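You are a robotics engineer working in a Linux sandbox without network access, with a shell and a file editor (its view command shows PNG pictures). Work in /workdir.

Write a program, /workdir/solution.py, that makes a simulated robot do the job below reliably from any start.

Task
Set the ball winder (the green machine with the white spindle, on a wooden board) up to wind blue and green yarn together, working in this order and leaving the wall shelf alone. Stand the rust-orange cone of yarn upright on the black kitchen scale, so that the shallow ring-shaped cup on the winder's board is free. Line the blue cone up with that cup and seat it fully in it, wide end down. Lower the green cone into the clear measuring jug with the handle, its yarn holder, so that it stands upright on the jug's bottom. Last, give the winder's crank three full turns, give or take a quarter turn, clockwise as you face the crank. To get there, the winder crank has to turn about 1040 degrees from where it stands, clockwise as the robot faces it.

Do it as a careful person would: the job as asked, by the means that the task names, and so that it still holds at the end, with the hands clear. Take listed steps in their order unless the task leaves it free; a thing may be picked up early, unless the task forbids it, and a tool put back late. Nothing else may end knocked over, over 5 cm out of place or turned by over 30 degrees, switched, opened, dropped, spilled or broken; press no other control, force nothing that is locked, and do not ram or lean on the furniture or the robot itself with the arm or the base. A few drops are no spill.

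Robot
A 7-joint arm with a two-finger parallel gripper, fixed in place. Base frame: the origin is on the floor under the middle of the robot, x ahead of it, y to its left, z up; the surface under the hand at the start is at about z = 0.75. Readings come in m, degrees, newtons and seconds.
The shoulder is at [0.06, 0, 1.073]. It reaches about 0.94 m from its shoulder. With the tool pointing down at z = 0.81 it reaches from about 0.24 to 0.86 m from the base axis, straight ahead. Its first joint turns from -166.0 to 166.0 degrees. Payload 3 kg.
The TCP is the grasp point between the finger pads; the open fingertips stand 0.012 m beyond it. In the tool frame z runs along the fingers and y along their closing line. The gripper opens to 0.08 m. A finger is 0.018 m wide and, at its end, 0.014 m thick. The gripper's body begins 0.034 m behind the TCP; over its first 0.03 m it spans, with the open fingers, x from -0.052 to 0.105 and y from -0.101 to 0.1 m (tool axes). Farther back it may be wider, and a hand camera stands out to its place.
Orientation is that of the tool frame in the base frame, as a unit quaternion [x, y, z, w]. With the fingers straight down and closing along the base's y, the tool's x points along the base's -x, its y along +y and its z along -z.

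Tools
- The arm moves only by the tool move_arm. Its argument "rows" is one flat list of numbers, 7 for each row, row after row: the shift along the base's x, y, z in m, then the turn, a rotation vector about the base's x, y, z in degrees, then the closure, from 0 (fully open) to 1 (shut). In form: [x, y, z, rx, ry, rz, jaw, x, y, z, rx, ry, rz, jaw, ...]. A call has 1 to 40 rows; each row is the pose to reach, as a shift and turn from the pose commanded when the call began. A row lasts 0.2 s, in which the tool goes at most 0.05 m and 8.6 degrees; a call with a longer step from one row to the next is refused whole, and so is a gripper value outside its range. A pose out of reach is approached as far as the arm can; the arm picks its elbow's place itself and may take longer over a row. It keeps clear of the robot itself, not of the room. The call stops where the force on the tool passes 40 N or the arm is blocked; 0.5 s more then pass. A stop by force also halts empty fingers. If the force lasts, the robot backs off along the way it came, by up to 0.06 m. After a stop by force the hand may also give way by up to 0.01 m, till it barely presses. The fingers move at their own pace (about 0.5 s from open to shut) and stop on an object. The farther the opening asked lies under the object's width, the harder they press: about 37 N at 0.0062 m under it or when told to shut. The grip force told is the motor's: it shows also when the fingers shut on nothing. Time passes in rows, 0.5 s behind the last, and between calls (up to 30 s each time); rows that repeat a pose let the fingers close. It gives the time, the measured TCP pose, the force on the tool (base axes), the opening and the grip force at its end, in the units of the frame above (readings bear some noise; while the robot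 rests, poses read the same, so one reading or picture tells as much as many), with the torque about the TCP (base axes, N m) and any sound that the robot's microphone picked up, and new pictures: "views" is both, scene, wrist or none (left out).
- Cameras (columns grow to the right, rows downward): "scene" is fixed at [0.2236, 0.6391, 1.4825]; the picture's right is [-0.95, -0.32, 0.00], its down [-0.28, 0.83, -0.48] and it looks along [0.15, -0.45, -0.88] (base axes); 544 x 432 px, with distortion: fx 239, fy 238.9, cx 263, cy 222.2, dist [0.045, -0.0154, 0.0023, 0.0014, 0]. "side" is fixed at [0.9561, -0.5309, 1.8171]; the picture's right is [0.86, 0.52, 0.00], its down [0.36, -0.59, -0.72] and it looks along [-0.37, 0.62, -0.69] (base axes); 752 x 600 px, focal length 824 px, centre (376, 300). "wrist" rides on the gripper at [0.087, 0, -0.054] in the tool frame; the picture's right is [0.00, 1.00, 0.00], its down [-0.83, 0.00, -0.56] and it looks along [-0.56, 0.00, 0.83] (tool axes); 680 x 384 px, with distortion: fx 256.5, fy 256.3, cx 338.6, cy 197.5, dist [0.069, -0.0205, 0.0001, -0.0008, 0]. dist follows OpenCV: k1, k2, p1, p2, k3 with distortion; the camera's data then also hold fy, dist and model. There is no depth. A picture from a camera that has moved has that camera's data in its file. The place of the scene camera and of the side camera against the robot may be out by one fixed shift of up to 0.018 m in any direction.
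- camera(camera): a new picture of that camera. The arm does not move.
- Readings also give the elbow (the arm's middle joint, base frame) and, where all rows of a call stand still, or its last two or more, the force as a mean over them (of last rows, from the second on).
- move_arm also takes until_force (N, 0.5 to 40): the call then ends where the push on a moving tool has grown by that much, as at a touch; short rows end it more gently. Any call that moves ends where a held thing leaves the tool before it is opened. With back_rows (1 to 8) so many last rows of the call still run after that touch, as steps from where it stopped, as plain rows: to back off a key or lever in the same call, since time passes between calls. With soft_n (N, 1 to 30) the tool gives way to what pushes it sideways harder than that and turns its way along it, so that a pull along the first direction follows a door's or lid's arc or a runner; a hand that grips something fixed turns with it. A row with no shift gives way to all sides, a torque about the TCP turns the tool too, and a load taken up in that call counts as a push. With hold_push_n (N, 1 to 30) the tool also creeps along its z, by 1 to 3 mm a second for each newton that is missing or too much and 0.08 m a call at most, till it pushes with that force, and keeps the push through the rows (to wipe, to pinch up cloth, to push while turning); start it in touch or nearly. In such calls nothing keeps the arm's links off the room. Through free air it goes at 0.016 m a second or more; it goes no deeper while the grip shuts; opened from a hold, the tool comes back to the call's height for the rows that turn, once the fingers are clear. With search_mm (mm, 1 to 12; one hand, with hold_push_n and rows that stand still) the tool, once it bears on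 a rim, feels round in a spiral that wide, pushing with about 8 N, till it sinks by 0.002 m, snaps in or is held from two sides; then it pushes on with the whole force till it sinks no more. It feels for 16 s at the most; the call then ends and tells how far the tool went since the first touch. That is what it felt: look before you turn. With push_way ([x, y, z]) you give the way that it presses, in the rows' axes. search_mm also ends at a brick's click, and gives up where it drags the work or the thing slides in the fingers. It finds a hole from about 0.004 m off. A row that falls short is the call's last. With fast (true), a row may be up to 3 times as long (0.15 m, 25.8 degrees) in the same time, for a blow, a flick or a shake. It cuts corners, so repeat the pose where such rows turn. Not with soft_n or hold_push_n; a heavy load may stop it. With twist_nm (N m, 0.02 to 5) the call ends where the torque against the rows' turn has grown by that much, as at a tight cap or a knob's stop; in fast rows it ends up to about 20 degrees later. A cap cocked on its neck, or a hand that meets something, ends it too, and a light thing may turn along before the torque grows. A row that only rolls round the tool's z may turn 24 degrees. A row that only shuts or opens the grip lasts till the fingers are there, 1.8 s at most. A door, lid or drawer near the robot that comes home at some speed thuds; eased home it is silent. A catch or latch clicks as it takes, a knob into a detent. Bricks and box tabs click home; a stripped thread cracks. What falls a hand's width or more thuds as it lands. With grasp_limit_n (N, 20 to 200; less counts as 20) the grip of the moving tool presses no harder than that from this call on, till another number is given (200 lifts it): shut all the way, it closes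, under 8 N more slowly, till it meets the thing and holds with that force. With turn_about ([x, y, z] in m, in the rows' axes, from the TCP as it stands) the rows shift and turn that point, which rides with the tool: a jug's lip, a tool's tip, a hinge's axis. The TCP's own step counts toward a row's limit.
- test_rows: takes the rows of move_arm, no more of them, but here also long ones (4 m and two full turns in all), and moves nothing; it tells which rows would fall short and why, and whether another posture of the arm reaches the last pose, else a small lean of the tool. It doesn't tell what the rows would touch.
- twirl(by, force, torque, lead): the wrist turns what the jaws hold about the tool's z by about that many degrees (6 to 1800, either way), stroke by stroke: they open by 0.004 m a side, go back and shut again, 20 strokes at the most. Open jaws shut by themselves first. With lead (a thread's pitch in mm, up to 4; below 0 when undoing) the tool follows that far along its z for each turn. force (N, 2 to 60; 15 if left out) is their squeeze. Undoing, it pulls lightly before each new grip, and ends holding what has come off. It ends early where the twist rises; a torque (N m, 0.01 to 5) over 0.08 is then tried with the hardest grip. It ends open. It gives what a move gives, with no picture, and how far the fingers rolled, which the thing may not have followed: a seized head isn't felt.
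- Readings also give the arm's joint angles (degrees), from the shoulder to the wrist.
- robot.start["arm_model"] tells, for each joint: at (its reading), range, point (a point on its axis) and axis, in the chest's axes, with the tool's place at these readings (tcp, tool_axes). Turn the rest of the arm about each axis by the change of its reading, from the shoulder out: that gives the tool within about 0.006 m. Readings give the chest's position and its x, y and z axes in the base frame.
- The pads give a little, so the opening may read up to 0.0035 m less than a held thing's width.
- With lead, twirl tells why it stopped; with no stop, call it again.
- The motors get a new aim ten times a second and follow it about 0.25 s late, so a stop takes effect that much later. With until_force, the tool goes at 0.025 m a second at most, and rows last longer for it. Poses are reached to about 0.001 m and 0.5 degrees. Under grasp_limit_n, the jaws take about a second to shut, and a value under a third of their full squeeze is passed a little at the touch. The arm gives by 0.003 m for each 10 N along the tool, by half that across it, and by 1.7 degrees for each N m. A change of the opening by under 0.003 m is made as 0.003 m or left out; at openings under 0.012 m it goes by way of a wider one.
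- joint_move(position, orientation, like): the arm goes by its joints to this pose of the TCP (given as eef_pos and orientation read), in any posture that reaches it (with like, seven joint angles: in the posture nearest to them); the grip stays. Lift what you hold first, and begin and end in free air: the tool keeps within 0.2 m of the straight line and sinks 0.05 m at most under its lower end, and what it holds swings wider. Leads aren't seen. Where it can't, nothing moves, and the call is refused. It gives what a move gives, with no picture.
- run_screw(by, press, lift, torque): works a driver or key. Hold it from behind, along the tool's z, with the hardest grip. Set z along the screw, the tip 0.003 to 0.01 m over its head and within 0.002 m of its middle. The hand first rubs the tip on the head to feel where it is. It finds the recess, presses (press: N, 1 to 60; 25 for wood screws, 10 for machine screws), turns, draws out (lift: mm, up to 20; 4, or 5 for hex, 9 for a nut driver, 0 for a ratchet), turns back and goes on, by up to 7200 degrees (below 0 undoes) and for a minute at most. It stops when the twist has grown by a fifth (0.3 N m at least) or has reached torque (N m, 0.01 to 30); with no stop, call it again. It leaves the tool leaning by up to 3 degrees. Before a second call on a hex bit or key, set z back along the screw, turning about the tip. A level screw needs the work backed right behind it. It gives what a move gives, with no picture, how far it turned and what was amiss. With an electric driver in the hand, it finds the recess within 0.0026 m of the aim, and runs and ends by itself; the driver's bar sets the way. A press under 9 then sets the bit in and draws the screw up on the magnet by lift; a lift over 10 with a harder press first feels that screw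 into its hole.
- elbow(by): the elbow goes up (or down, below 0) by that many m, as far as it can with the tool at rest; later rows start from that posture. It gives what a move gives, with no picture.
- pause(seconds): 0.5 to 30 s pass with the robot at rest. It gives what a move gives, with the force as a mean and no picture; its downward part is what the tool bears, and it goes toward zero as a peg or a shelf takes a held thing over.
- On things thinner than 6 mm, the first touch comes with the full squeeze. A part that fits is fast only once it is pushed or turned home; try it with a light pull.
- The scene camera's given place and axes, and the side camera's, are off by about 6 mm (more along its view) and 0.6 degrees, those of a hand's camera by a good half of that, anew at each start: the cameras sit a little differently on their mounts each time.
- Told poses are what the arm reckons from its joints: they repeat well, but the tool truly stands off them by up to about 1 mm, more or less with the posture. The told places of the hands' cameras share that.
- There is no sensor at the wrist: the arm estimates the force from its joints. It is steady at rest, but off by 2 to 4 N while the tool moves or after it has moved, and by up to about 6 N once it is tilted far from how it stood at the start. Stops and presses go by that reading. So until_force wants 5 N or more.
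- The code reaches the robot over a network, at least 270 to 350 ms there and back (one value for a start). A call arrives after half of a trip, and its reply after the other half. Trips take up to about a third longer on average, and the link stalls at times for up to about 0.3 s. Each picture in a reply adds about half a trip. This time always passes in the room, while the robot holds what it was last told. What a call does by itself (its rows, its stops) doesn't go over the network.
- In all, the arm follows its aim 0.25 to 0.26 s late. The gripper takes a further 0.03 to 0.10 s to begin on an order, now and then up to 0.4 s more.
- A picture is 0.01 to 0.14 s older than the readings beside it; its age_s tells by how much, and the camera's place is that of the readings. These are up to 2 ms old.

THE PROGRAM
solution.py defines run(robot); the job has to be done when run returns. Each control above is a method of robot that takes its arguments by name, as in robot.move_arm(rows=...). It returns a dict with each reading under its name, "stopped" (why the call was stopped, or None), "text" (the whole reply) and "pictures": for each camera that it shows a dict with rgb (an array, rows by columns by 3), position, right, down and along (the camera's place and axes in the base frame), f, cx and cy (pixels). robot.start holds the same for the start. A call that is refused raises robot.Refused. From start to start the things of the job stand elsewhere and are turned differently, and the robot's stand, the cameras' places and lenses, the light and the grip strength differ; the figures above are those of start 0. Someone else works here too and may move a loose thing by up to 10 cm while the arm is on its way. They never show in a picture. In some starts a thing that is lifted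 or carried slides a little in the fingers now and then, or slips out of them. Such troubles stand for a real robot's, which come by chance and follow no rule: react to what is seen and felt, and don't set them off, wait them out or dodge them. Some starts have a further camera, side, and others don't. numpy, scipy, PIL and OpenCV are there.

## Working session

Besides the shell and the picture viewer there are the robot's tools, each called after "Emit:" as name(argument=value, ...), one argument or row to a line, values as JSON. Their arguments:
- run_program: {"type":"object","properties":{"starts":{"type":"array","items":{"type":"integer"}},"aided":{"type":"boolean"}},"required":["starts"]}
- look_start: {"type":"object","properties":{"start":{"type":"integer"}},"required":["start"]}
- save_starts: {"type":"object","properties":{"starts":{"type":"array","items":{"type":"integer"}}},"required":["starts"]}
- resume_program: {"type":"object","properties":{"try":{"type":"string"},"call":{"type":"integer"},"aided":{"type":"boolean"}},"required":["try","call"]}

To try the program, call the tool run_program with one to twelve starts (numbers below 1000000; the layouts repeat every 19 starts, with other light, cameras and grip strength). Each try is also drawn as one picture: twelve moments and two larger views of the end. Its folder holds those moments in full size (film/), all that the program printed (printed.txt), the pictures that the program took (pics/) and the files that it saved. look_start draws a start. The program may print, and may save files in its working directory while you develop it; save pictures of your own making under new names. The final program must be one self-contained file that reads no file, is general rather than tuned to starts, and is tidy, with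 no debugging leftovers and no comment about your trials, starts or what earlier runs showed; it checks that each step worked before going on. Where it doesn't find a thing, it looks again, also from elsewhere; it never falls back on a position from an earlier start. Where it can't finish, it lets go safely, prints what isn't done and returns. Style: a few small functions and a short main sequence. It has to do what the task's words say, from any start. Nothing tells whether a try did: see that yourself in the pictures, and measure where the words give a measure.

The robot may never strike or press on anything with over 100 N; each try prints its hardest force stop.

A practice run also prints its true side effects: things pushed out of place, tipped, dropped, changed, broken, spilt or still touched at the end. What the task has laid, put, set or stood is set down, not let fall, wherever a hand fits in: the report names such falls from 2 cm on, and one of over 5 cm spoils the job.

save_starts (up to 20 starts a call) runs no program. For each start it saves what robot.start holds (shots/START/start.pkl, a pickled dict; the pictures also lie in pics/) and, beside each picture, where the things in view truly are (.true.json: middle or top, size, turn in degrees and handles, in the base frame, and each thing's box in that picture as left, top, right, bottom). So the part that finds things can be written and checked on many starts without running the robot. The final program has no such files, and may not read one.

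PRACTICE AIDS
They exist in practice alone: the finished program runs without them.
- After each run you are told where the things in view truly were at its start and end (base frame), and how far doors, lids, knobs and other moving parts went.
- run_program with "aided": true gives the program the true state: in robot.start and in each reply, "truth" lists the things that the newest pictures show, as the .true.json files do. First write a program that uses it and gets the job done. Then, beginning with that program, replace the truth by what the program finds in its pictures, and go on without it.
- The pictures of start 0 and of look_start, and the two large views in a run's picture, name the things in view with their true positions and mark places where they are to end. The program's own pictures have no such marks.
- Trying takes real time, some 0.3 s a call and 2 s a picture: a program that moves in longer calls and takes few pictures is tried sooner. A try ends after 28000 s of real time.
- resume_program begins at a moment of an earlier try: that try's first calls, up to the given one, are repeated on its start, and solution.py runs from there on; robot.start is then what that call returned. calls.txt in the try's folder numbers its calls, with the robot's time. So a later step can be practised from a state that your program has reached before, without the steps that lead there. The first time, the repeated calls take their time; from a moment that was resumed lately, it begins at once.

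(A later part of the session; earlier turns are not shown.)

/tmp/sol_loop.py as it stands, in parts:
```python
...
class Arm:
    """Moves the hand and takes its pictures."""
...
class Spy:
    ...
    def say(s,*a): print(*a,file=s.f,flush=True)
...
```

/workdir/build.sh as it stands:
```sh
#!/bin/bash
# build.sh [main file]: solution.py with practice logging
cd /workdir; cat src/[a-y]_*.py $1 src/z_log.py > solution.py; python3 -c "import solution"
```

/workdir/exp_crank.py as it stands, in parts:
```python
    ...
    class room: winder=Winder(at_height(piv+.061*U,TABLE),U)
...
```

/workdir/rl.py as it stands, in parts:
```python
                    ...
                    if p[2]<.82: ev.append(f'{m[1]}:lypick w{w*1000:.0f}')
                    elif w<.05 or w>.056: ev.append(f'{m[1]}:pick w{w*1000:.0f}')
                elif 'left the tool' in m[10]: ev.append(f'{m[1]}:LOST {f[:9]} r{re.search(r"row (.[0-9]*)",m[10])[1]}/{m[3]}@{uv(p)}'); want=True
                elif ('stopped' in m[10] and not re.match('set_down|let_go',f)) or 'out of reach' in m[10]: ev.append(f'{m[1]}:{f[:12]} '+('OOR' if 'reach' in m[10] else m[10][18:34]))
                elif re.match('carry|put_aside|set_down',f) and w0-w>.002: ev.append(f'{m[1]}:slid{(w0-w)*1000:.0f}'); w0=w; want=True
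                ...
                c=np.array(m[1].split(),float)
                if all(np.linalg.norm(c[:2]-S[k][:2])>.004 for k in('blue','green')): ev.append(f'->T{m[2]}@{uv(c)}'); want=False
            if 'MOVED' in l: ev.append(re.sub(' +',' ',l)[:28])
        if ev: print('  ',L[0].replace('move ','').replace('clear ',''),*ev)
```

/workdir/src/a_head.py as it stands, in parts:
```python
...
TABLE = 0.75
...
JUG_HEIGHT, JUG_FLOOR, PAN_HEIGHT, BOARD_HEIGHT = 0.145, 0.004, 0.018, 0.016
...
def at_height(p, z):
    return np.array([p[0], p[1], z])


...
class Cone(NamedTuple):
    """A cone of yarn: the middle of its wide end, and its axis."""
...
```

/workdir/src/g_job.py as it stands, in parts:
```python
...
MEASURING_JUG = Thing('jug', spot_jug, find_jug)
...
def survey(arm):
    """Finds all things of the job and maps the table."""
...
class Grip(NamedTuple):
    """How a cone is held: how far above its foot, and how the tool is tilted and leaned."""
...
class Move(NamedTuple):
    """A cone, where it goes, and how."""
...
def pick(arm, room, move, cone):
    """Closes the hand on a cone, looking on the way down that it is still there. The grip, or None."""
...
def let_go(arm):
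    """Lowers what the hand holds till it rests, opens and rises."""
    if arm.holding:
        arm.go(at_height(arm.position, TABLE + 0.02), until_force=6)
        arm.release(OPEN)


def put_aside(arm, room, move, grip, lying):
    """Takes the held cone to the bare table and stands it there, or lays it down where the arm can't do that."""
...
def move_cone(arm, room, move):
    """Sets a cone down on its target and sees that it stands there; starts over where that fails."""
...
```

```bash
cd /workdir && ./build.sh; grep -n "left the tool" runs/015_start17/log.txt | cut -c1-100 | head -3; grep -n "left the tool" runs/014_start17/log.txt | cut -c1-100 | head -3;  sed -n 28,36p runs/015_start17/calls.txt
```

```text
96:29 t61 move_ 23 carry/deliver/move_cone [0.589, 0.623, 0.871] r0.82 tw180 ti-33 w 0.0 F [0.3, 0.7
94:29 t63 move_ 38 carry/deliver/move_cone [0.63, 0.631, 0.896] r0.85 tw188 ti-33 w 0.0 F [-0.1, 0.4
137:43 t94 move_ 34 carry/deliver/move_cone [0.624, 0.637, 0.936] r0.85 tw180 ti-33 w 0.0 F [-1.4, 1
28 61.2 s move_arm
29 65.0 s move_arm
30 67.1 s move_arm
31 70.9 s move_arm
32 71.3 s camera
33 75.3 s move_arm
34 75.6 s camera
35 77.7 s move_arm
36 78.1 s camera
```

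Emit:
resume_program(
  try="015_start17",
  call=32,
  aided=true,
)

```text
start 17: the program ran to its end; ended at 444 s after 141 calls; force stops 0; side effects: rust cone tipped; picture: runs/028_start17/film.png
truly, at the start (base frame, m): cone of yarn middle [0.717, 0.605, 0.825], turned -45.0 degrees; kitchen scale pan top [0.196, 0.875, 0.768], turned -45.0 degrees; cone of yarn middle [0.218, 0.39, 0.809], turned 8.0 degrees; cone cup of the ball winder top [0.717, 0.605, 0.766], turned -45.0 degrees; cone of yarn middle [0.292, 0.518, 0.809], turned -88.0 degrees; dye jug top [0.089, 0.539, 0.754], turned 34.0 degrees; winder crank middle [0.548, 0.408, 0.83], turned to 40.0 degrees (shut 0.0, open 360.0); measuring jug middle [0.101, 0.547, 0.822], turned 34.0 degrees
truly, at the end (base frame, m): cone of yarn middle [0.674, 0.683, 0.793], turned 93.0 degrees; kitchen scale pan top [0.196, 0.875, 0.768], turned -45.0 degrees; cone of yarn middle [0.218, 0.39, 0.809], turned 8.0 degrees; cone cup of the ball winder top [0.717, 0.605, 0.766], turned -45.0 degrees; cone of yarn middle [0.292, 0.518, 0.809], turned -88.0 degrees; dye jug top [0.089, 0.539, 0.754], turned 34.0 degrees; winder crank middle [0.548, 0.408, 0.83], turned to 40.0 degrees (shut 0.0, open 360.0); winder spindle middle [0.611, 0.499, 0.838], turned to 200.0 degrees (shut 0.0, open 360.0); weaving comb middle [0.53, 0.615, 0.755], turned -45.0 degrees; stirring stick middle [0.578, 0.645, 1.235], turned -45.0 degrees; counter key middle [0.437, 0.482, 0.807], slid to -0.0 (shut 0.0, open 0.005); pen pot middle [0.669, 0.751, 0.799], turned -45.0 degrees; rubber stamp middle [0.502, 0.729, 0.789], turned -45.0 degrees; row counter middle [0.424, 0.495, 0.775], turned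 -45.0 degrees; number wheel middle [0.418, 0.495, 0.777], turned to -0.0 degrees (shut 0.0, open 360.0); water beaker middle [0.594, 0.792, 0.797], turned -45.0 degrees
truly, parts that move: winder crank turns from 0 (shut) to 360 (open) degrees: 40 at the start, 40 to 40 on the way, 40 at the end; counter key slides from 0 (shut) to 5 (open) mm: -0 at the start, -0 to -0 on the way, -0 at the end; kitchen scale tare button slides from 0 (shut) to 2 (open) mm: -0 at the start, -0 to -0 on the way, -0 at the end; number wheel turns from 0 (shut) to 360 (open) degrees: -0 at the start, -0 to -0 on the way, -0 at the end; winder spindle turns from 0 (shut) to 360 (open) degrees: 200 at the start, 200 to 200 on the way, 200 at the end; yellow weft row slides from 0 (shut) to 90 (open) mm: 60 at the start, 60 to 60 on the way, 60 at the end; carder feed roller turns from 0 (shut) to 360 (open) degrees: 0 at the start, 0 to 0 on the way, 0 at the end
stopped, the rust cone would not stand in its place; not done: rust cone onto the scale; blue cone into the cup; green cone into the jug; three turns of the crank
calls 141 pics 67 clock 443.4 cpu 108
```

```bash
cd /workdir && grep -v "^ *crank\|0.218 0.39\|0.292 0.518\|margin [1-9]\|\. pan\|\. jug" runs/028_start17/log.txt | sed -n '1,70p' | sed 's/ q \[[^]]*\]//; s/move_cone//; s/the commanded.*//' | cut -c1-150; grep -c "grip/pick" runs/028_start17/log.txt
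```

```text
      cone [0.674 0.683 0.793] tilt 83 yaw 93.0 rel [ 479. -153. -219.]
1 t74 joint 0 swing/sweep/overview [0.485, 0.458, 1.121] r0.62 tw96 ti-18 w 0.08 F [-1.4, -1.4, 0.0]  
2 t77 joint 0 swing/sweep/overview [0.374, 0.059, 1.15] r0.32 tw0 ti-8 w 0.08 F [-1.2, -0.2, 0.6]  
3 PIC 0 sweep overview survey
      cone [0.674 0.683 0.793] tilt 83 yaw 93.0 rel [ 300.  624. -358.]
4 t79 joint 0 swing/sweep/overview [0.332, 0.169, 1.15] r0.32 tw0 ti-8 w 0.08 F [0.5, 0.3, -0.1]  
5 PIC 1 sweep overview survey
      cone [0.674 0.683 0.793] tilt 83 yaw 93.0 rel [ 342.  514. -357.]
6 t82 joint 0 swing/sweep/overview [0.253, 0.255, 1.15] r0.32 tw-0 ti-8 w 0.08 F [-1.4, 1.1, 0.1]  
7 PIC 2 sweep overview survey
      cone [0.674 0.683 0.793] tilt 83 yaw 93.0 rel [ 421.  428. -357.]
8 t84 joint 0 swing/sweep/overview [0.148, 0.308, 1.15] r0.32 tw-0 ti-8 w 0.08 F [-2.3, -1.0, -0.4]  
9 PIC 3 sweep overview survey
      cone [0.674 0.683 0.793] tilt 83 yaw 93.0 rel [ 526.  375. -357.]
10 t86 joint 0 swing/sweep/overview [0.032, 0.319, 1.15] r0.32 tw-0 ti-8 w 0.08 F [-0.8, 1.5, 0.9]  
11 PIC 4 sweep overview survey
      cone [0.674 0.683 0.793] tilt 83 yaw 93.0 rel [ 642.  364. -357.]
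        . winder 0.66 0.18
12 t91 joint 0 swing/sweep/survey [0.08, 0.468, 1.096] r0.47 tw90 ti-0 w 0.08 F [-0.5, 1.4, 1.2]  
13 t94 joint 0 swing/sweep/survey [0.15, 0.543, 1.07] r0.55 tw180 ti-45 w 0.08 F [-1.0, 1.5, 0.6]  
14 PIC 5 sweep survey
      cone [0.674 0.683 0.793] tilt 83 yaw 93.0 rel [ 524.  140. -277.]
15 t96 joint 0 swing/sweep/survey [0.325, 0.482, 1.07] r0.55 tw180 ti-45 w 0.08 F [-0.7, 3.9, 0.1]  
16 PIC 6 sweep survey
      cone [0.674 0.683 0.793] tilt 83 yaw 93.0 rel [ 349.  201. -277.]
17 t98 joint 0 swing/sweep/survey [0.47, 0.367, 1.07] r0.55 tw180 ti-45 w 0.08 F [-2.5, 0.9, 2.9]  
18 PIC 7 sweep survey
      cone [0.674 0.683 0.793] tilt 83 yaw 93.0 rel [ 204.  316. -277.]
        . winder 0.72 0.25
        . stand 0.95 0.7
        . stand 0.94 0.76
19 t110 joint 0 swing/move_to/look_down [0.154, 0.592, 1.04] r0.60 tw180 ti-34 w 0.08 F [-1.0, 2.5, 0.7]  
20 t113 move_ 9 move_to/look_down/seek [0.191, 0.83, 1.01] r0.84 tw180 ti-34 w 0.08 F [1.3, 1.1, 0.9]  
21 PIC 8 look_down seek 
      cone [0.674 0.683 0.793] tilt 83 yaw 93.0 rel [ 483. -147. -217.]
22 t119 move_ 17 move_to/look_down/seek [0.685, 0.578, 0.98] r0.85 tw180 ti-34 w 0.08 F [-1.8, -0.4, 1.4]  
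23 PIC 9 look_down seek 
      cone [0.674 0.683 0.793] tilt 83 yaw 93.0 rel [ -11.  105. -187.]
24 t122 move_ 9 move_to/look_down/seek [0.558, 0.638, 0.98] r0.81 tw133 ti-34 w 0.08 F [-2.5, 2.3, 1.4]  
25 PIC 10 look_down seek 
      cone [0.674 0.683 0.793] tilt 83 yaw 93.0 rel [ 116.   45. -187.]
        . stand 0.38 0.44
        . stand 0.31 0.62
26 t126 move_ 9 move_to/look_down/seek [0.7, 0.495, 0.95] r0.81 tw133 ti-34 w 0.08 F [-2.6, 0.7, 0.4]  
27 PIC 11 look_down seek 
      cone [0.674 0.683 0.793] tilt 83 yaw 93.0 rel [ -26.  188. -157.]
        . stand 0.38 0.44
        . stand 0.39 0.47
        . fallen 1.06
28 t132 move_ 11 withdraw/move_to/look_down [0.534, 0.368, 1.04] r0.60 tw133 ti-34 w 0.08 F [-2.4, 1.2, -2.0]  
29 t135 joint 0 swing/move_to/look_down [0.442, 0.463, 1.04] r0.60 tw180 ti-34 w 0.08 F [-0.6, 0.9, 2.2]  
30 t138 move_ 10 move_to/look_down/seek [0.59, 0.642, 0.98] r0.83 tw180 ti-34 w 0.08 F [2.4, 0.5, 0.7]  
31 PIC 12 look_down seek 
      cone [0.674 0.683 0.793] tilt 83 yaw 93.0 rel [  84.   41. -187.]
32 t141 move_ 6 move_to/look_down/seek [0.499, 0.697, 0.95] r0.82 tw180 ti-22 w 0.08 F [-0.4, -0.2, 0.9]  
33 PIC 13 look_down seek 
      cone [0.674 0.683 0.793] tilt 83 yaw 93.0 rel [ 175.  -14. -157.]
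        . stand 0.49 0.27
        . stand 0.33 0.48
34 t145 move_ 11 withdraw/move_to/look_down [0.381, 0.508, 1.04] r0.60 tw180 ti-22 w 0.08 F [-1.0, 2.0, -1.0]  
35 t148 joint 0 swing/move_to/look_down [0.481, 0.426, 1.04] r0.60 tw133 ti-34 w 0.08 F [-2.4, 1.4, 0.3]  
36 t151 move_ 9 move_to/look_down/seek [0.617, 0.564, 0.98] r0.79 tw133 ti-34 w 0.08 F [-1.2, 0.8, 1.5]  
37 PIC 14 look_down seek 
      cone [0.674 0.683 0.793] tilt 83 yaw 93.0 rel [  57.  119. -187.]
        . stand 0.46 0.23
        . stand 0.29 0.46
        . fallen 1.51
        . margin -12.0
38 t161 move_ 17 move_to/look_down/seek [0.16, 0.851, 1.01] r0.86 tw133 ti-34 w 0.08 F [-1.4, 1.9, 0.5]  
39 PIC 15 look_down seek 
0
```

View /workdir/runs/028_start17/film.png

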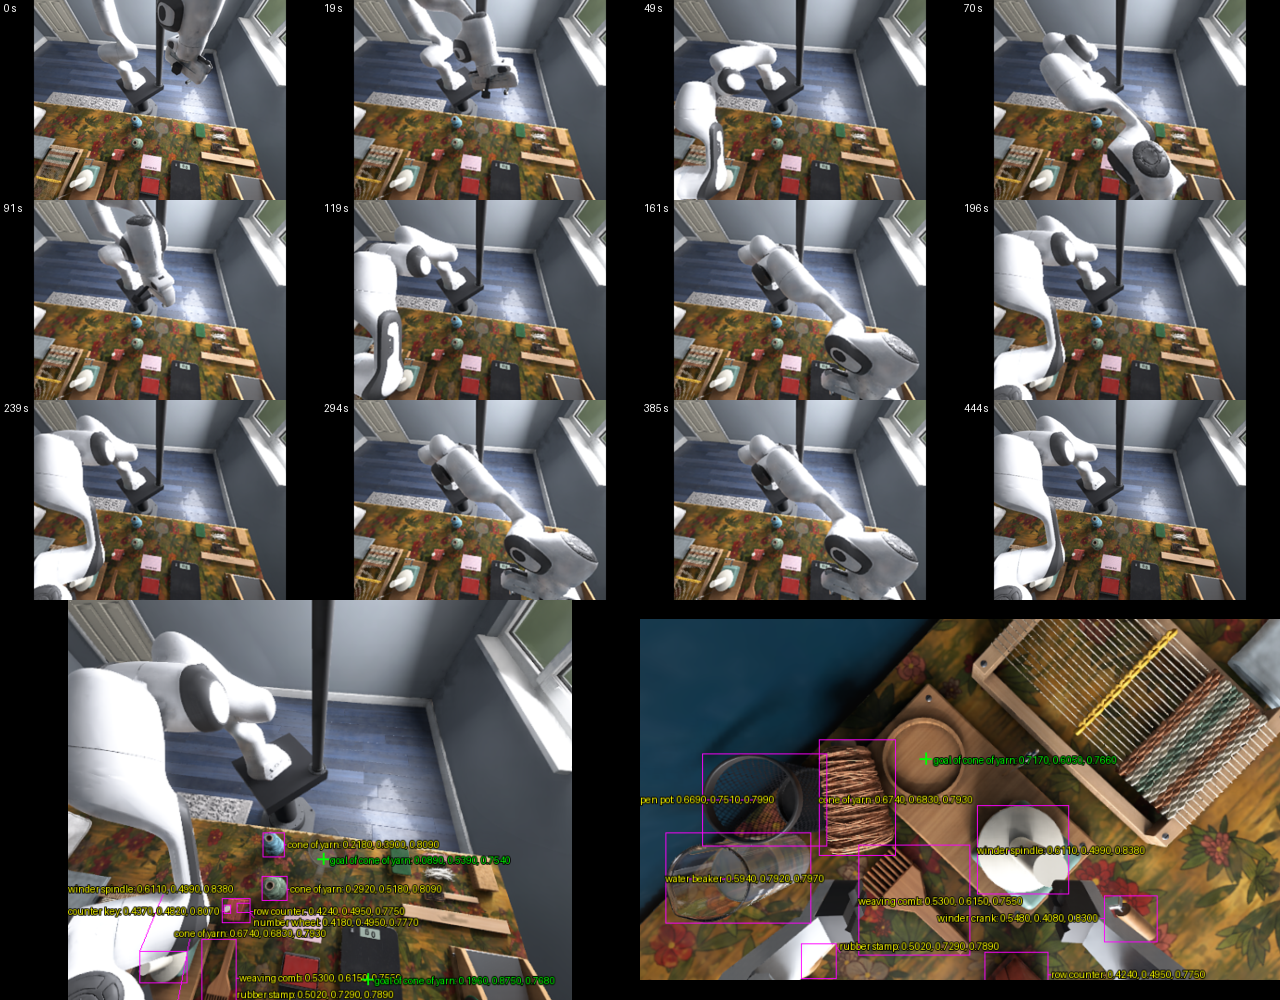

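```bash
cd /workdir && cat > exp_jug.py <<'E'

def run(robot):
    arm=Arm(robot); room=survey(arm); m=Move('green', MEASURING_JUG, 0.014, Grip(0.101, 0), 0, 0.055, TABLE + JUG_HEIGHT - 0.032)
    for k in range(10):
        SPY.say(f'#### move {k}')
        try:
            move_cone(arm,room,m)
            SPY.say(f'#### out {k}')
            g=pick(arm,room,m,Cone(room.places['green cone']))
            if g:
                put_aside(arm,room,m,g,False); room.places['green cone']=at_height(arm.position,TABLE)
        except Unfinished as e:
            let_go(arm); print('FAILED at move',k,e); return
    print('loop done')
E
./build.sh exp_jug.py
```

```text
(no output)
```

Emit:
run_program(
  starts=[14,16,18,4],
  aided=true,
)

```text
start 14: the program ran to its end; ended at 1254 s after 655 calls; force stops 0; side effects: dye jug is still touched; picture: runs/029_start14/film.png
truly, at the start (base frame, m): cone of yarn middle [0.357, -0.824, 0.825], turned -135.0 degrees; kitchen scale pan top [0.628, -0.303, 0.768], turned -135.0 degrees; cone of yarn middle [0.063, -0.48, 0.809], turned 119.0 degrees; cone cup of the ball winder top [0.357, -0.824, 0.766], turned -135.0 degrees; cone of yarn middle [0.214, -0.266, 0.809], turned -164.0 degrees; dye jug top [0.362, -0.083, 0.754], turned -137.0 degrees; winder crank middle [0.161, -0.654, 0.83], turned to 40.0 degrees (shut 0.0, open 360.0); stirring stick middle [0.398, -0.684, 1.235], turned -135.0 degrees; index card middle [0.414, -0.385, 0.75], turned -135.0 degrees; glass storage jar middle [0.601, -0.601, 1.312], turned -135.0 degrees; counter key middle [0.235, -0.543, 0.807], slid to -0.0 (shut 0.0, open 0.005); measuring jug middle [0.351, -0.093, 0.822], turned -137.0 degrees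; cone of yarn middle [0.692, -0.508, 1.289], turned -135.0 degrees; kitchen scale tare button middle [0.515, -0.268, 0.769], slid to -0.0 (shut 0.0, open 0.002); number wheel middle [0.248, -0.525, 0.777], turned to -0.0 degrees (shut 0.0, open 360.0); row counter middle [0.247, -0.53, 0.775], turned -135.0 degrees
truly, at the end (base frame, m): cone of yarn middle [0.357, -0.824, 0.825], turned -135.0 degrees; kitchen scale pan top [0.628, -0.303, 0.768], turned -135.0 degrees; cone of yarn middle [0.063, -0.48, 0.809], turned 119.0 degrees; cone cup of the ball winder top [0.357, -0.824, 0.766], turned -135.0 degrees; cone of yarn middle [0.365, -0.091, 0.813], turned 74.0 degrees; dye jug top [0.358, -0.086, 0.754], turned -126.0 degrees; winder crank middle [0.161, -0.654, 0.83], turned to 40.0 degrees (shut 0.0, open 360.0); measuring jug middle [0.349, -0.098, 0.823], turned -126.0 degrees; sponge middle [0.467, 0.014, 0.766]; kitchen scale tare button middle [0.515, -0.268, 0.769], slid to -0.0 (shut 0.0, open 0.002); lock of wool middle [0.58, 0.099, 0.76], turned -135.0 degrees; lock of wool middle [0.541, 0.138, 0.76], turned -135.0 degrees; wire drum brush middle [0.647, 0.067, 0.761], turned -135.0 degrees; index card middle [0.414, -0.385, 0.75], turned -135.0 degrees; kitchen scale middle [0.615, -0.29, 0.759], turned -135.0 degrees; hanging batten middle [0.689, 0.018, 0.756], turned -135.0 degrees
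truly, parts that move: winder crank turns from 0 (shut) to 360 (open) degrees: 40 at the start, 40 to 40 on the way, 40 at the end; counter key slides from 0 (shut) to 5 (open) mm: -0 at the start, -0 to -0 on the way, -0 at the end; kitchen scale tare button slides from 0 (shut) to 2 (open) mm: -0 at the start, -0 to -0 on the way, -0 at the end; number wheel turns from 0 (shut) to 360 (open) degrees: -0 at the start, -0 to -0 on the way, -0 at the end; winder spindle turns from 0 (shut) to 360 (open) degrees: 200 at the start, 200 to 200 on the way, 200 at the end; button box lid turns from 0 (shut) to 100 (open) degrees: -0 at the start, -0 to -0 on the way, -0 at the end
FAILED at move 8 the green cone would not stand in its place
calls 655 pics 196 clock 1253.5 cpu 87

start 16: the program ran to its end; ended at 989 s after 492 calls; force stops 1, the hardest at 40 N; side effects: none; picture: runs/029_start16/film.png
truly, at the start (base frame, m): cone of yarn middle [0.835, -0.38, 0.825], turned -90.0 degrees; kitchen scale pan top [0.658, 0.18, 0.768], turned -90.0 degrees; cone of yarn middle [0.345, -0.429, 0.809], turned 161.0 degrees; cone cup of the ball winder top [0.835, -0.38, 0.766], turned -90.0 degrees; cone of yarn middle [0.436, -0.309, 0.809], turned 141.0 degrees; dye jug top [0.325, 0.127, 0.754], turned 11.0 degrees; winder crank middle [0.576, -0.399, 0.83], turned to 40.0 degrees (shut 0.0, open 360.0); counter key middle [0.55, -0.268, 0.807], slid to -0.0 (shut 0.0, open 0.005); stirring stick middle [0.765, -0.253, 1.235], turned -90.0 degrees; number wheel middle [0.546, -0.246, 0.777], turned to -0.0 degrees (shut 0.0, open 360.0); row counter middle [0.55, -0.25, 0.775], turned -90.0 degrees; measuring jug middle [0.339, 0.13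, 0.822], turned 11.0 degrees; index card middle [0.565, -0.03, 0.75], turned -90.0 degrees; kitchen scale tare button middle [0.554, 0.125, 0.769], slid to -0.0 (shut 0.0, open 0.002); glass storage jar middle [0.85, -0.05, 1.312], turned -90.0 degrees
truly, at the end (base frame, m): cone of yarn middle [0.835, -0.38, 0.825], turned -90.0 degrees; kitchen scale pan top [0.658, 0.18, 0.768], turned -90.0 degrees; cone of yarn middle [0.345, -0.429, 0.809], turned 161.0 degrees; cone cup of the ball winder top [0.835, -0.38, 0.766], turned -90.0 degrees; cone of yarn middle [0.415, -0.06, 0.809], turned -13.0 degrees; dye jug top [0.337, 0.135, 0.754], turned 10.0 degrees; winder crank middle [0.576, -0.399, 0.83], turned to 40.0 degrees (shut 0.0, open 360.0); index card middle [0.565, -0.03, 0.75], turned -90.0 degrees; measuring jug middle [0.352, 0.137, 0.822], turned 10.0 degrees; number wheel middle [0.546, -0.246, 0.777], turned to -0.0 degrees (shut 0.0, open 360.0); counter key middle [0.55, -0.268, 0.807], slid to -0.0 (shut 0.0, open 0.005); row counter middle [0.55, -0.25, 0.775], turned -90.0 degrees; kitchen scale tare button middle [0.554, 0.125, 0.769], slid to -0.0 (shut 0.0, open 0.002); ink pad middle [0.71, -0.02, 0.758], turned -90.0 degrees; kitchen scale middle [0.64, 0.18, 0.759], turned -90.0 degrees; weaving comb middle [0.71, -0.24, 0.755], turned -90.0 degrees
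truly, parts that move: winder crank turns from 0 (shut) to 360 (open) degrees: 40 at the start, 40 to 40 on the way, 40 at the end; counter key slides from 0 (shut) to 5 (open) mm: -0 at the start, -0 to -0 on the way, -0 at the end; number wheel turns from 0 (shut) to 360 (open) degrees: -0 at the start, -0 to -0 on the way, -0 at the end; kitchen scale tare button slides from 0 (shut) to 2 (open) mm: -0 at the start, -0 to -0 on the way, -0 at the end; carder feed roller turns from 0 (shut) to 360 (open) degrees: 0 at the start, 0 to 0 on the way, 0 at the end; mister trigger turns from 0 (shut) to 20 (open) degrees: -0 at the start, -0 to -0 on the way, -0 at the end; winder spindle turns from 0 (shut) to 360 (open) degrees: 200 at the start, 200 to 200 on the way, 200 at the end; button box lid turns from 0 (shut) to 100 (open) degrees: -0 at the start, -0 to -0 on the way, -0 at the end
loop done
calls 492 pics 143 clock 988.4 cpu 76

start 18: the program ran to its end; ended at 1027 s after 499 calls; force stops 3, the hardest at 40 N; side effects: none; picture: runs/029_start18/film.png
truly, at the start (base frame, m): cone of yarn middle [0.788, 0.463, 0.825], turned -45.0 degrees; kitchen scale pan top [0.267, 0.734, 0.768], turned -45.0 degrees; cone of yarn middle [0.542, 0.245, 0.809], turned 74.0 degrees; cone cup of the ball winder top [0.788, 0.463, 0.766], turned -45.0 degrees; cone of yarn middle [0.401, 0.391, 0.809], turned -154.0 degrees; dye jug top [0.224, 0.356, 0.754], turned -145.0 degrees; winder crank middle [0.619, 0.267, 0.83], turned to 40.0 degrees (shut 0.0, open 360.0); measuring jug middle [0.212, 0.347, 0.822], turned -145.0 degrees; kitchen scale tare button middle [0.233, 0.622, 0.769], slid to -0.0 (shut 0.0, open 0.002); sponge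 middle [-0.049, 0.573, 0.766]; index card middle [0.35, 0.52, 0.75], turned -45.0 degrees; kitchen scale middle [0.255, 0.721, 0.759], turned -45.0 degrees
truly, at the end (base frame, m): cone of yarn middle [0.788, 0.463, 0.825], turned -45.0 degrees; kitchen scale pan top [0.267, 0.734, 0.768], turned -45.0 degrees; cone of yarn middle [0.542, 0.245, 0.809], turned 74.0 degrees; cone cup of the ball winder top [0.788, 0.463, 0.766], turned -45.0 degrees; cone of yarn middle [0.219, 0.354, 0.813], turned -12.0 degrees; dye jug top [0.227, 0.352, 0.754], turned -151.0 degrees; winder crank middle [0.619, 0.267, 0.83], turned to 40.0 degrees (shut 0.0, open 360.0); measuring jug middle [0.214, 0.345, 0.822], turned -151.0 degrees; index card middle [0.35, 0.52, 0.75], turned -45.0 degrees; counter key middle [0.508, 0.341, 0.807], slid to -0.0 (shut 0.0, open 0.005); number wheel middle [0.489, 0.354, 0.777], turned to -0.0 degrees (shut 0.0, open 360.0); row counter middle [0.495, 0.354, 0.775], turned -45.0 degrees; kitchen scale tare button middle [0.233, 0.622, 0.769], slid to -0.0 (shut 0.0, open 0.002); ink pad middle [0.445, 0.629, 0.758], turned -45.0 degrees; sponge middle [-0.049, 0.573, 0.766]; kitchen scale middle [0.255, 0.721, 0.759], turned -45.0 degrees
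truly, parts that move: winder crank turns from 0 (shut) to 360 (open) degrees: 40 at the start, 40 to 40 on the way, 40 at the end; kitchen scale tare button slides from 0 (shut) to 2 (open) mm: -0 at the start, -0 to -0 on the way, -0 at the end; counter key slides from 0 (shut) to 5 (open) mm: -0 at the start, -0 to -0 on the way, -0 at the end; number wheel turns from 0 (shut) to 360 (open) degrees: -0 at the start, -0 to -0 on the way, -0 at the end; winder spindle turns from 0 (shut) to 360 (open) degrees: 200 at the start, 200 to 200 on the way, 200 at the end
loop done
calls 499 pics 147 clock 1026.5 cpu 73

start 4: the program ran to its end; ended at 1236 s after 584 calls; force stops 0; side effects: none; picture: runs/029_start4/film.png
truly, at the start (base frame, m): cone of yarn middle [0.788, 0.463, 0.825], turned -45.0 degrees; kitchen scale pan top [0.267, 0.734, 0.768], turned -45.0 degrees; cone of yarn middle [0.532, 0.221, 0.809], turned -147.0 degrees; cone cup of the ball winder top [0.788, 0.463, 0.766], turned -45.0 degrees; cone of yarn middle [0.112, 0.357, 0.809], turned 154.0 degrees; dye jug top [0.271, 0.424, 0.754], turned -70.0 degrees; winder crank middle [0.619, 0.267, 0.83], turned to 40.0 degrees (shut 0.0, open 360.0); counter key middle [0.508, 0.341, 0.807], slid to -0.0 (shut 0.0, open 0.005); number wheel middle [0.489, 0.354, 0.777], turned to -0.0 degrees (shut 0.0, open 360.0); row counter middle [0.495, 0.354, 0.775], turned -45.0 degrees; measuring jug middle [0.276, 0.41, 0.822], turned -70.0 degrees; winder spindle middle [0.682, 0.357, 0.838], turned to 200.0 degrees (shut 0.0, open 360.0)
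truly, at the end (base frame, m): cone of yarn middle [0.788, 0.463, 0.825], turned -45.0 degrees; kitchen scale pan top [0.267, 0.734, 0.768], turned -45.0 degrees; cone of yarn middle [0.532, 0.221, 0.809], turned -147.0 degrees; cone cup of the ball winder top [0.788, 0.463, 0.766], turned -45.0 degrees; cone of yarn middle [0.387, 0.235, 0.809], turned -154.0 degrees; dye jug top [0.265, 0.407, 0.754], turned -68.0 degrees; winder crank middle [0.619, 0.267, 0.83], turned to 40.0 degrees (shut 0.0, open 360.0); counter key middle [0.508, 0.341, 0.807], slid to -0.0 (shut 0.0, open 0.005); number wheel middle [0.489, 0.354, 0.777], turned to -0.0 degrees (shut 0.0, open 360.0); row counter middle [0.495, 0.354, 0.775], turned -45.0 degrees; measuring jug middle [0.271, 0.394, 0.822], turned -68.0 degrees; winder spindle middle [0.682, 0.357, 0.838], turned to 200.0 degrees (shut 0.0, open 360.0); index card middle [0.35, 0.52, 0.75], turned -45.0 degrees; weaving comb middle [0.601, 0.474, 0.755], turned -45.0 degrees; ink pad middle [0.445, 0.629, 0.758], turned -45.0 degrees; rubber stamp middle [0.573, 0.587, 0.789], turned -45.0 degrees
truly, parts that move: winder crank turns from 0 (shut) to 360 (open) degrees: 40 at the start, 40 to 40 on the way, 40 at the end; counter key slides from 0 (shut) to 5 (open) mm: -0 at the start, -0 to -0 on the way, -0 at the end; number wheel turns from 0 (shut) to 360 (open) degrees: -0 at the start, -0 to -0 on the way, -0 at the end; winder spindle turns from 0 (shut) to 360 (open) degrees: 200 at the start, 200 to 200 on the way, 200 at the end; kitchen scale tare button slides from 0 (shut) to 2 (open) mm: -0 at the start, -0 to -0 on the way, -0 at the end
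loop done
calls 584 pics 177 clock 1235.8 cpu 80
```

```bash
cd /workdir; sed -i "s/L\[0\].replace('move ','')/L[0].replace('move ','m').replace('out ','o')/; s/for k in('blue','green')/for k in(('blue','rust') if 'exp_jug' or 1 else 0)/; s/ and not re.match('set_down|let_go',f))/ and not (re.match('set_down|let_go',f) and 'limit' not in m[10]))/; s/elif w<.05 or w>.056/elif w<.0485 or w>.056/; s/if 'MOVED' in l: ev.append(re.sub(' +',' ',l)\[:28\])/if 'MOVED' in l and 'dye' not in l: ev.append('MV'+l.split()[2][:4])/" rl.py; python3 rl.py 029
```

```text
== 029_start14 FAILED at move 8 the green cone would not stand in its place | calls 655 pics 196 clock 1253.5 cpu 87
   m1 90:LOST carry/del r7/18@(-20,42) ->T0@(-21,40)
   m3 185:LOST carry/del r4/19@(-20,39) ->T0@(-20,36)
   o5 303:LOST carry/put r18/19@(-19,36)
   o6 340:LOST carry/put r5/20@(-31,53)
   m7 354:pick/move_co the force on the 367:pick/move_co the force on the 380:pick/move_co the force on the 393:pick/move_co the force on the 406:pick/move_co the force on the 419:pick/move_co the force on the 432:pick/move_co the force on the MVjug
   o7 471:LOST carry/put r4/19@(-32,52)
   m8 486:pick/move_co the force on the 499:pick/move_co the force on the 512:pick/move_co the force on the MVjug 525:pick/move_co the force on the 538:pick/move_co the force on the 551:pick/move_co the force on the 564:pick/move_co the force on the 577:pick/move_co the force on the 590:pick/move_co the force on the MVjug 603:pick/move_co the force on the 616:pick/move_co the force on the 629:pick/move_co the force on the 642:pick/move_co the force on the 655:pick/move_co the force on the
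== 029_start16 loop done | calls 492 pics 143 clock 988.4 cpu 76
   m0 MVjug
   o0 60:let_go/put_a the force on the
   o1 100:slid2
   m2 120:LOST carry/del r4/21@(-18,34) ->T0@(-20,32)
   o4 247:LOST carry/put r4/23@(-29,51)
   m5 MVjug 260:pick/move_co the force on the 273:pick/move_co the force on the 286:pick/move_co the force on the 299:pick/move_co the force on the MVjug
   o8 452:LOST carry/put r4/38@(-29,51)
   m9 MVjug
== 029_start18 loop done | calls 499 pics 147 clock 1026.5 cpu 73
   o0 64:LOST carry/put r12/16@(-26,14)
   o1 MVjug 104:let_go/put_a the force on the
   m3 164:LOST carry/del r5/34@(-25,12) ->T0@(-24,11) 177:LOST carry/del r5/35@(-25,12) ->T0@(-25,11) 192:LOST carry/del r15/34@(-27,19) ->T0@(-26,19)
   o3 227:LOST carry/put r5/16@(-26,32)
   m4 MVjug 243:LOST carry/del r5/6@(-27,32) ->T0@(-26,32) MVjug 261:set_down/del the force on the
   o6 363:LOST carry/put r16/16@(-23,11)
   o7 402:slid3
   m8 422:LOST carry/del r10/34@(-26,14) ->T0@(-25,13)
   o9 499:LOST carry/put r4/16@(-27,32)
== 029_start4 loop done | calls 584 pics 177 clock 1235.8 cpu 80
   m0 33:LOST carry/del r4/18@(-34,40) ->T0@(-34,41)
   m4 216:LOST carry/del r9/26@(-20,16) ->T0@(-20,14)
   o4 250:LOST put_aside r3/3@(-24,12)
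   o5 288:LOST carry/put r4/16@(-19,34)
   m6 302:pick/move_co the force on the 315:pick/move_co the force on the 328:pick/move_co the force on the 341:pick/move_co the force on the 354:pick/move_co the force on the 367:pick/move_co the force on the 380:pick/move_co the force on the 393:pick/move_co the force on the 406:pick/move_co the force on the 419:pick/move_co the force on the MVjug MVjug MVjug
```

```bash
cd /workdir && grep -v "^ *crank\|margin" runs/029_start18/log.txt | tail -4 | sed 's/ q \[[^]]*\]//; s/move_cone//; s/the commanded.*//' | cut -c1-170; grep -h "limit at 40" runs/029_*/log.txt | sed 's/ q \[[^]]*\]//; s/move_cone//; s/the commanded.*//' | cut -c1-170;  grep -B12 -A3 "^60 t" runs/029_start16/log.txt | grep -v "margin\|crank" | sed 's/ q \[[^]]*\]//; s/move_cone//; s/the commanded.*//' | cut -c1-170; grep -B6 -A8 "^261 t" runs/029_start18/log.txt | grep -v "margin\|crank" | sed 's/ q \[[^]]*\]//; s/move_cone//; s/the commanded.*//' | cut -c1-170
```

```text
      cone [0.226 0.35  0.813] tilt 0 yaw -11.0 rel [  1.   0. -50.]
        . stand 0.47 0.59
498 t1024 move_ 4 grip/pick [0.225, 0.35, 0.863] r0.39 tw-50 ti-0 w 0.0493 F [-1.6, -1.2, 2.0]  
499 t1026 move_ 16 carry/put_aside [0.225, 0.349, 0.975] r0.39 tw-50 ti0 w 0.0 F [-4.1, -1.1, -0.7] stopped in row 4: the held thing left the tool; 
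60 t127 move_ 4 let_go/put_aside [0.425, -0.06, 0.859] r0.37 tw-90 ti-0 w 0.0496 F [-1.6, 0.0, 2.4] stopped in row 1: the force on the tool passed its limit at 40 N (the 
104 t210 move_ 4 let_go/put_aside [0.385, 0.22, 0.859] r0.39 tw-30 ti-0 w 0.0497 F [-3.5, 0.4, 1.9] stopped in row 1: the force on the tool passed its limit at 40 N (the 
258 t514 move_ 4 grip/pick/ [0.225, 0.357, 0.863] r0.39 tw-50 ti-0 w 0.0497 F [-1.5, 0.4, 1.1] stopped in row 2: the force on the tool passed its limit at 40 N (the readi
261 t522 move_ 4 set_down/deliver/ [0.225, 0.354, 0.867] r0.39 tw-50 ti0 w 0.0486 F [-2.4, 0.7, -0.1] stopped in row 4: the force on the tool passed its limit at 40 N (th
        . stand 0.75 0.72
55 t117 move_ 4 pick [0.329, 0.125, 0.863] r0.30 tw-90 ti-0 w 0.0551 F [-0.5, -0.9, 2.1]  
56 PIC 18 still_there pick
      cone [ 0.835 -0.38   0.825] tilt 0 yaw -90.0 rel [ 506. -505.  -38.]
      cone [ 0.345 -0.429  0.809] tilt 0 yaw 161.0 rel [  16. -554.  -54.]
      cone [0.328 0.124 0.813] tilt 0 yaw -134.0 rel [ -1.  -1. -50.]
        . stand 0.53 0.69
57 t119 move_ 4 grip/pick [0.329, 0.124, 0.863] r0.30 tw-90 ti-0 w 0.0496 F [-0.6, -0.8, 3.0]  
58 t124 move_ 16 carry/put_aside [0.425, -0.06, 0.896] r0.37 tw-90 ti0 w 0.0496 F [0.6, -1.4, -1.3]  
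59 t125 move_ 3 put_aside [0.425, -0.061, 0.869] r0.37 tw-90 ti-0 w 0.0496 F [0.0, -0.8, -0.6]  
60 t127 move_ 4 let_go/put_aside [0.425, -0.06, 0.859] r0.37 tw-90 ti-0 w 0.0496 F [-1.6, 0.0, 2.4] stopped in row 1: the force on the tool passed its limit at 40 N (the 
61 t129 move_ 4 grip/release/let_go [0.425, -0.06, 0.859] r0.37 tw-90 ti-0 w 0.0795 F [-0.5, -0.4, 0.6]  
62 t132 move_ 3 release/let_go/put_aside [0.425, -0.06, 0.919] r0.37 tw-90 ti-0 w 0.0795 F [-0.8, 0.2, 0.7]  
#### move 1
260 PIC 81 deliver 
      cone [0.788 0.463 0.825] tilt 0 yaw -45.0 rel [ 562.  110. -115.]
      cone [0.542 0.245 0.809] tilt 0 yaw 74.0 rel [ 316. -108. -130.]
      cone [0.225 0.353 0.89 ] tilt 0 yaw -42.0 rel [ -1.  -0. -49.]
        . jug 0.36 0.11 0.05 0.08
261 t522 move_ 4 set_down/deliver/ [0.225, 0.354, 0.867] r0.39 tw-50 ti0 w 0.0486 F [-2.4, 0.7, -0.1] stopped in row 4: the force on the tool passed its limit at 40 N (th
262 t524 move_ 4 grip/release/set_down [0.225, 0.354, 0.867] r0.39 tw-50 ti0 w 0.0554 F [-2.3, 0.7, 0.5]  
263 t527 move_ 3 release/set_down/deliver [0.225, 0.354, 0.927] r0.39 tw-50 ti0 w 0.0554 F [-2.3, 0.2, -1.7]  
264 t530 move_ 9 move_to/look_down/seek [0.265, 0.368, 1.01] r0.42 tw-41 ti-34 w 0.0554 F [-2.9, 1.9, 1.5]  
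265 t531 move_ 4 grip/look_down/seek [0.265, 0.368, 1.01] r0.42 tw-41 ti-34 w 0.0799 F [-2.8, 1.8, 1.5]  
266 PIC 82 look_down seek 
```

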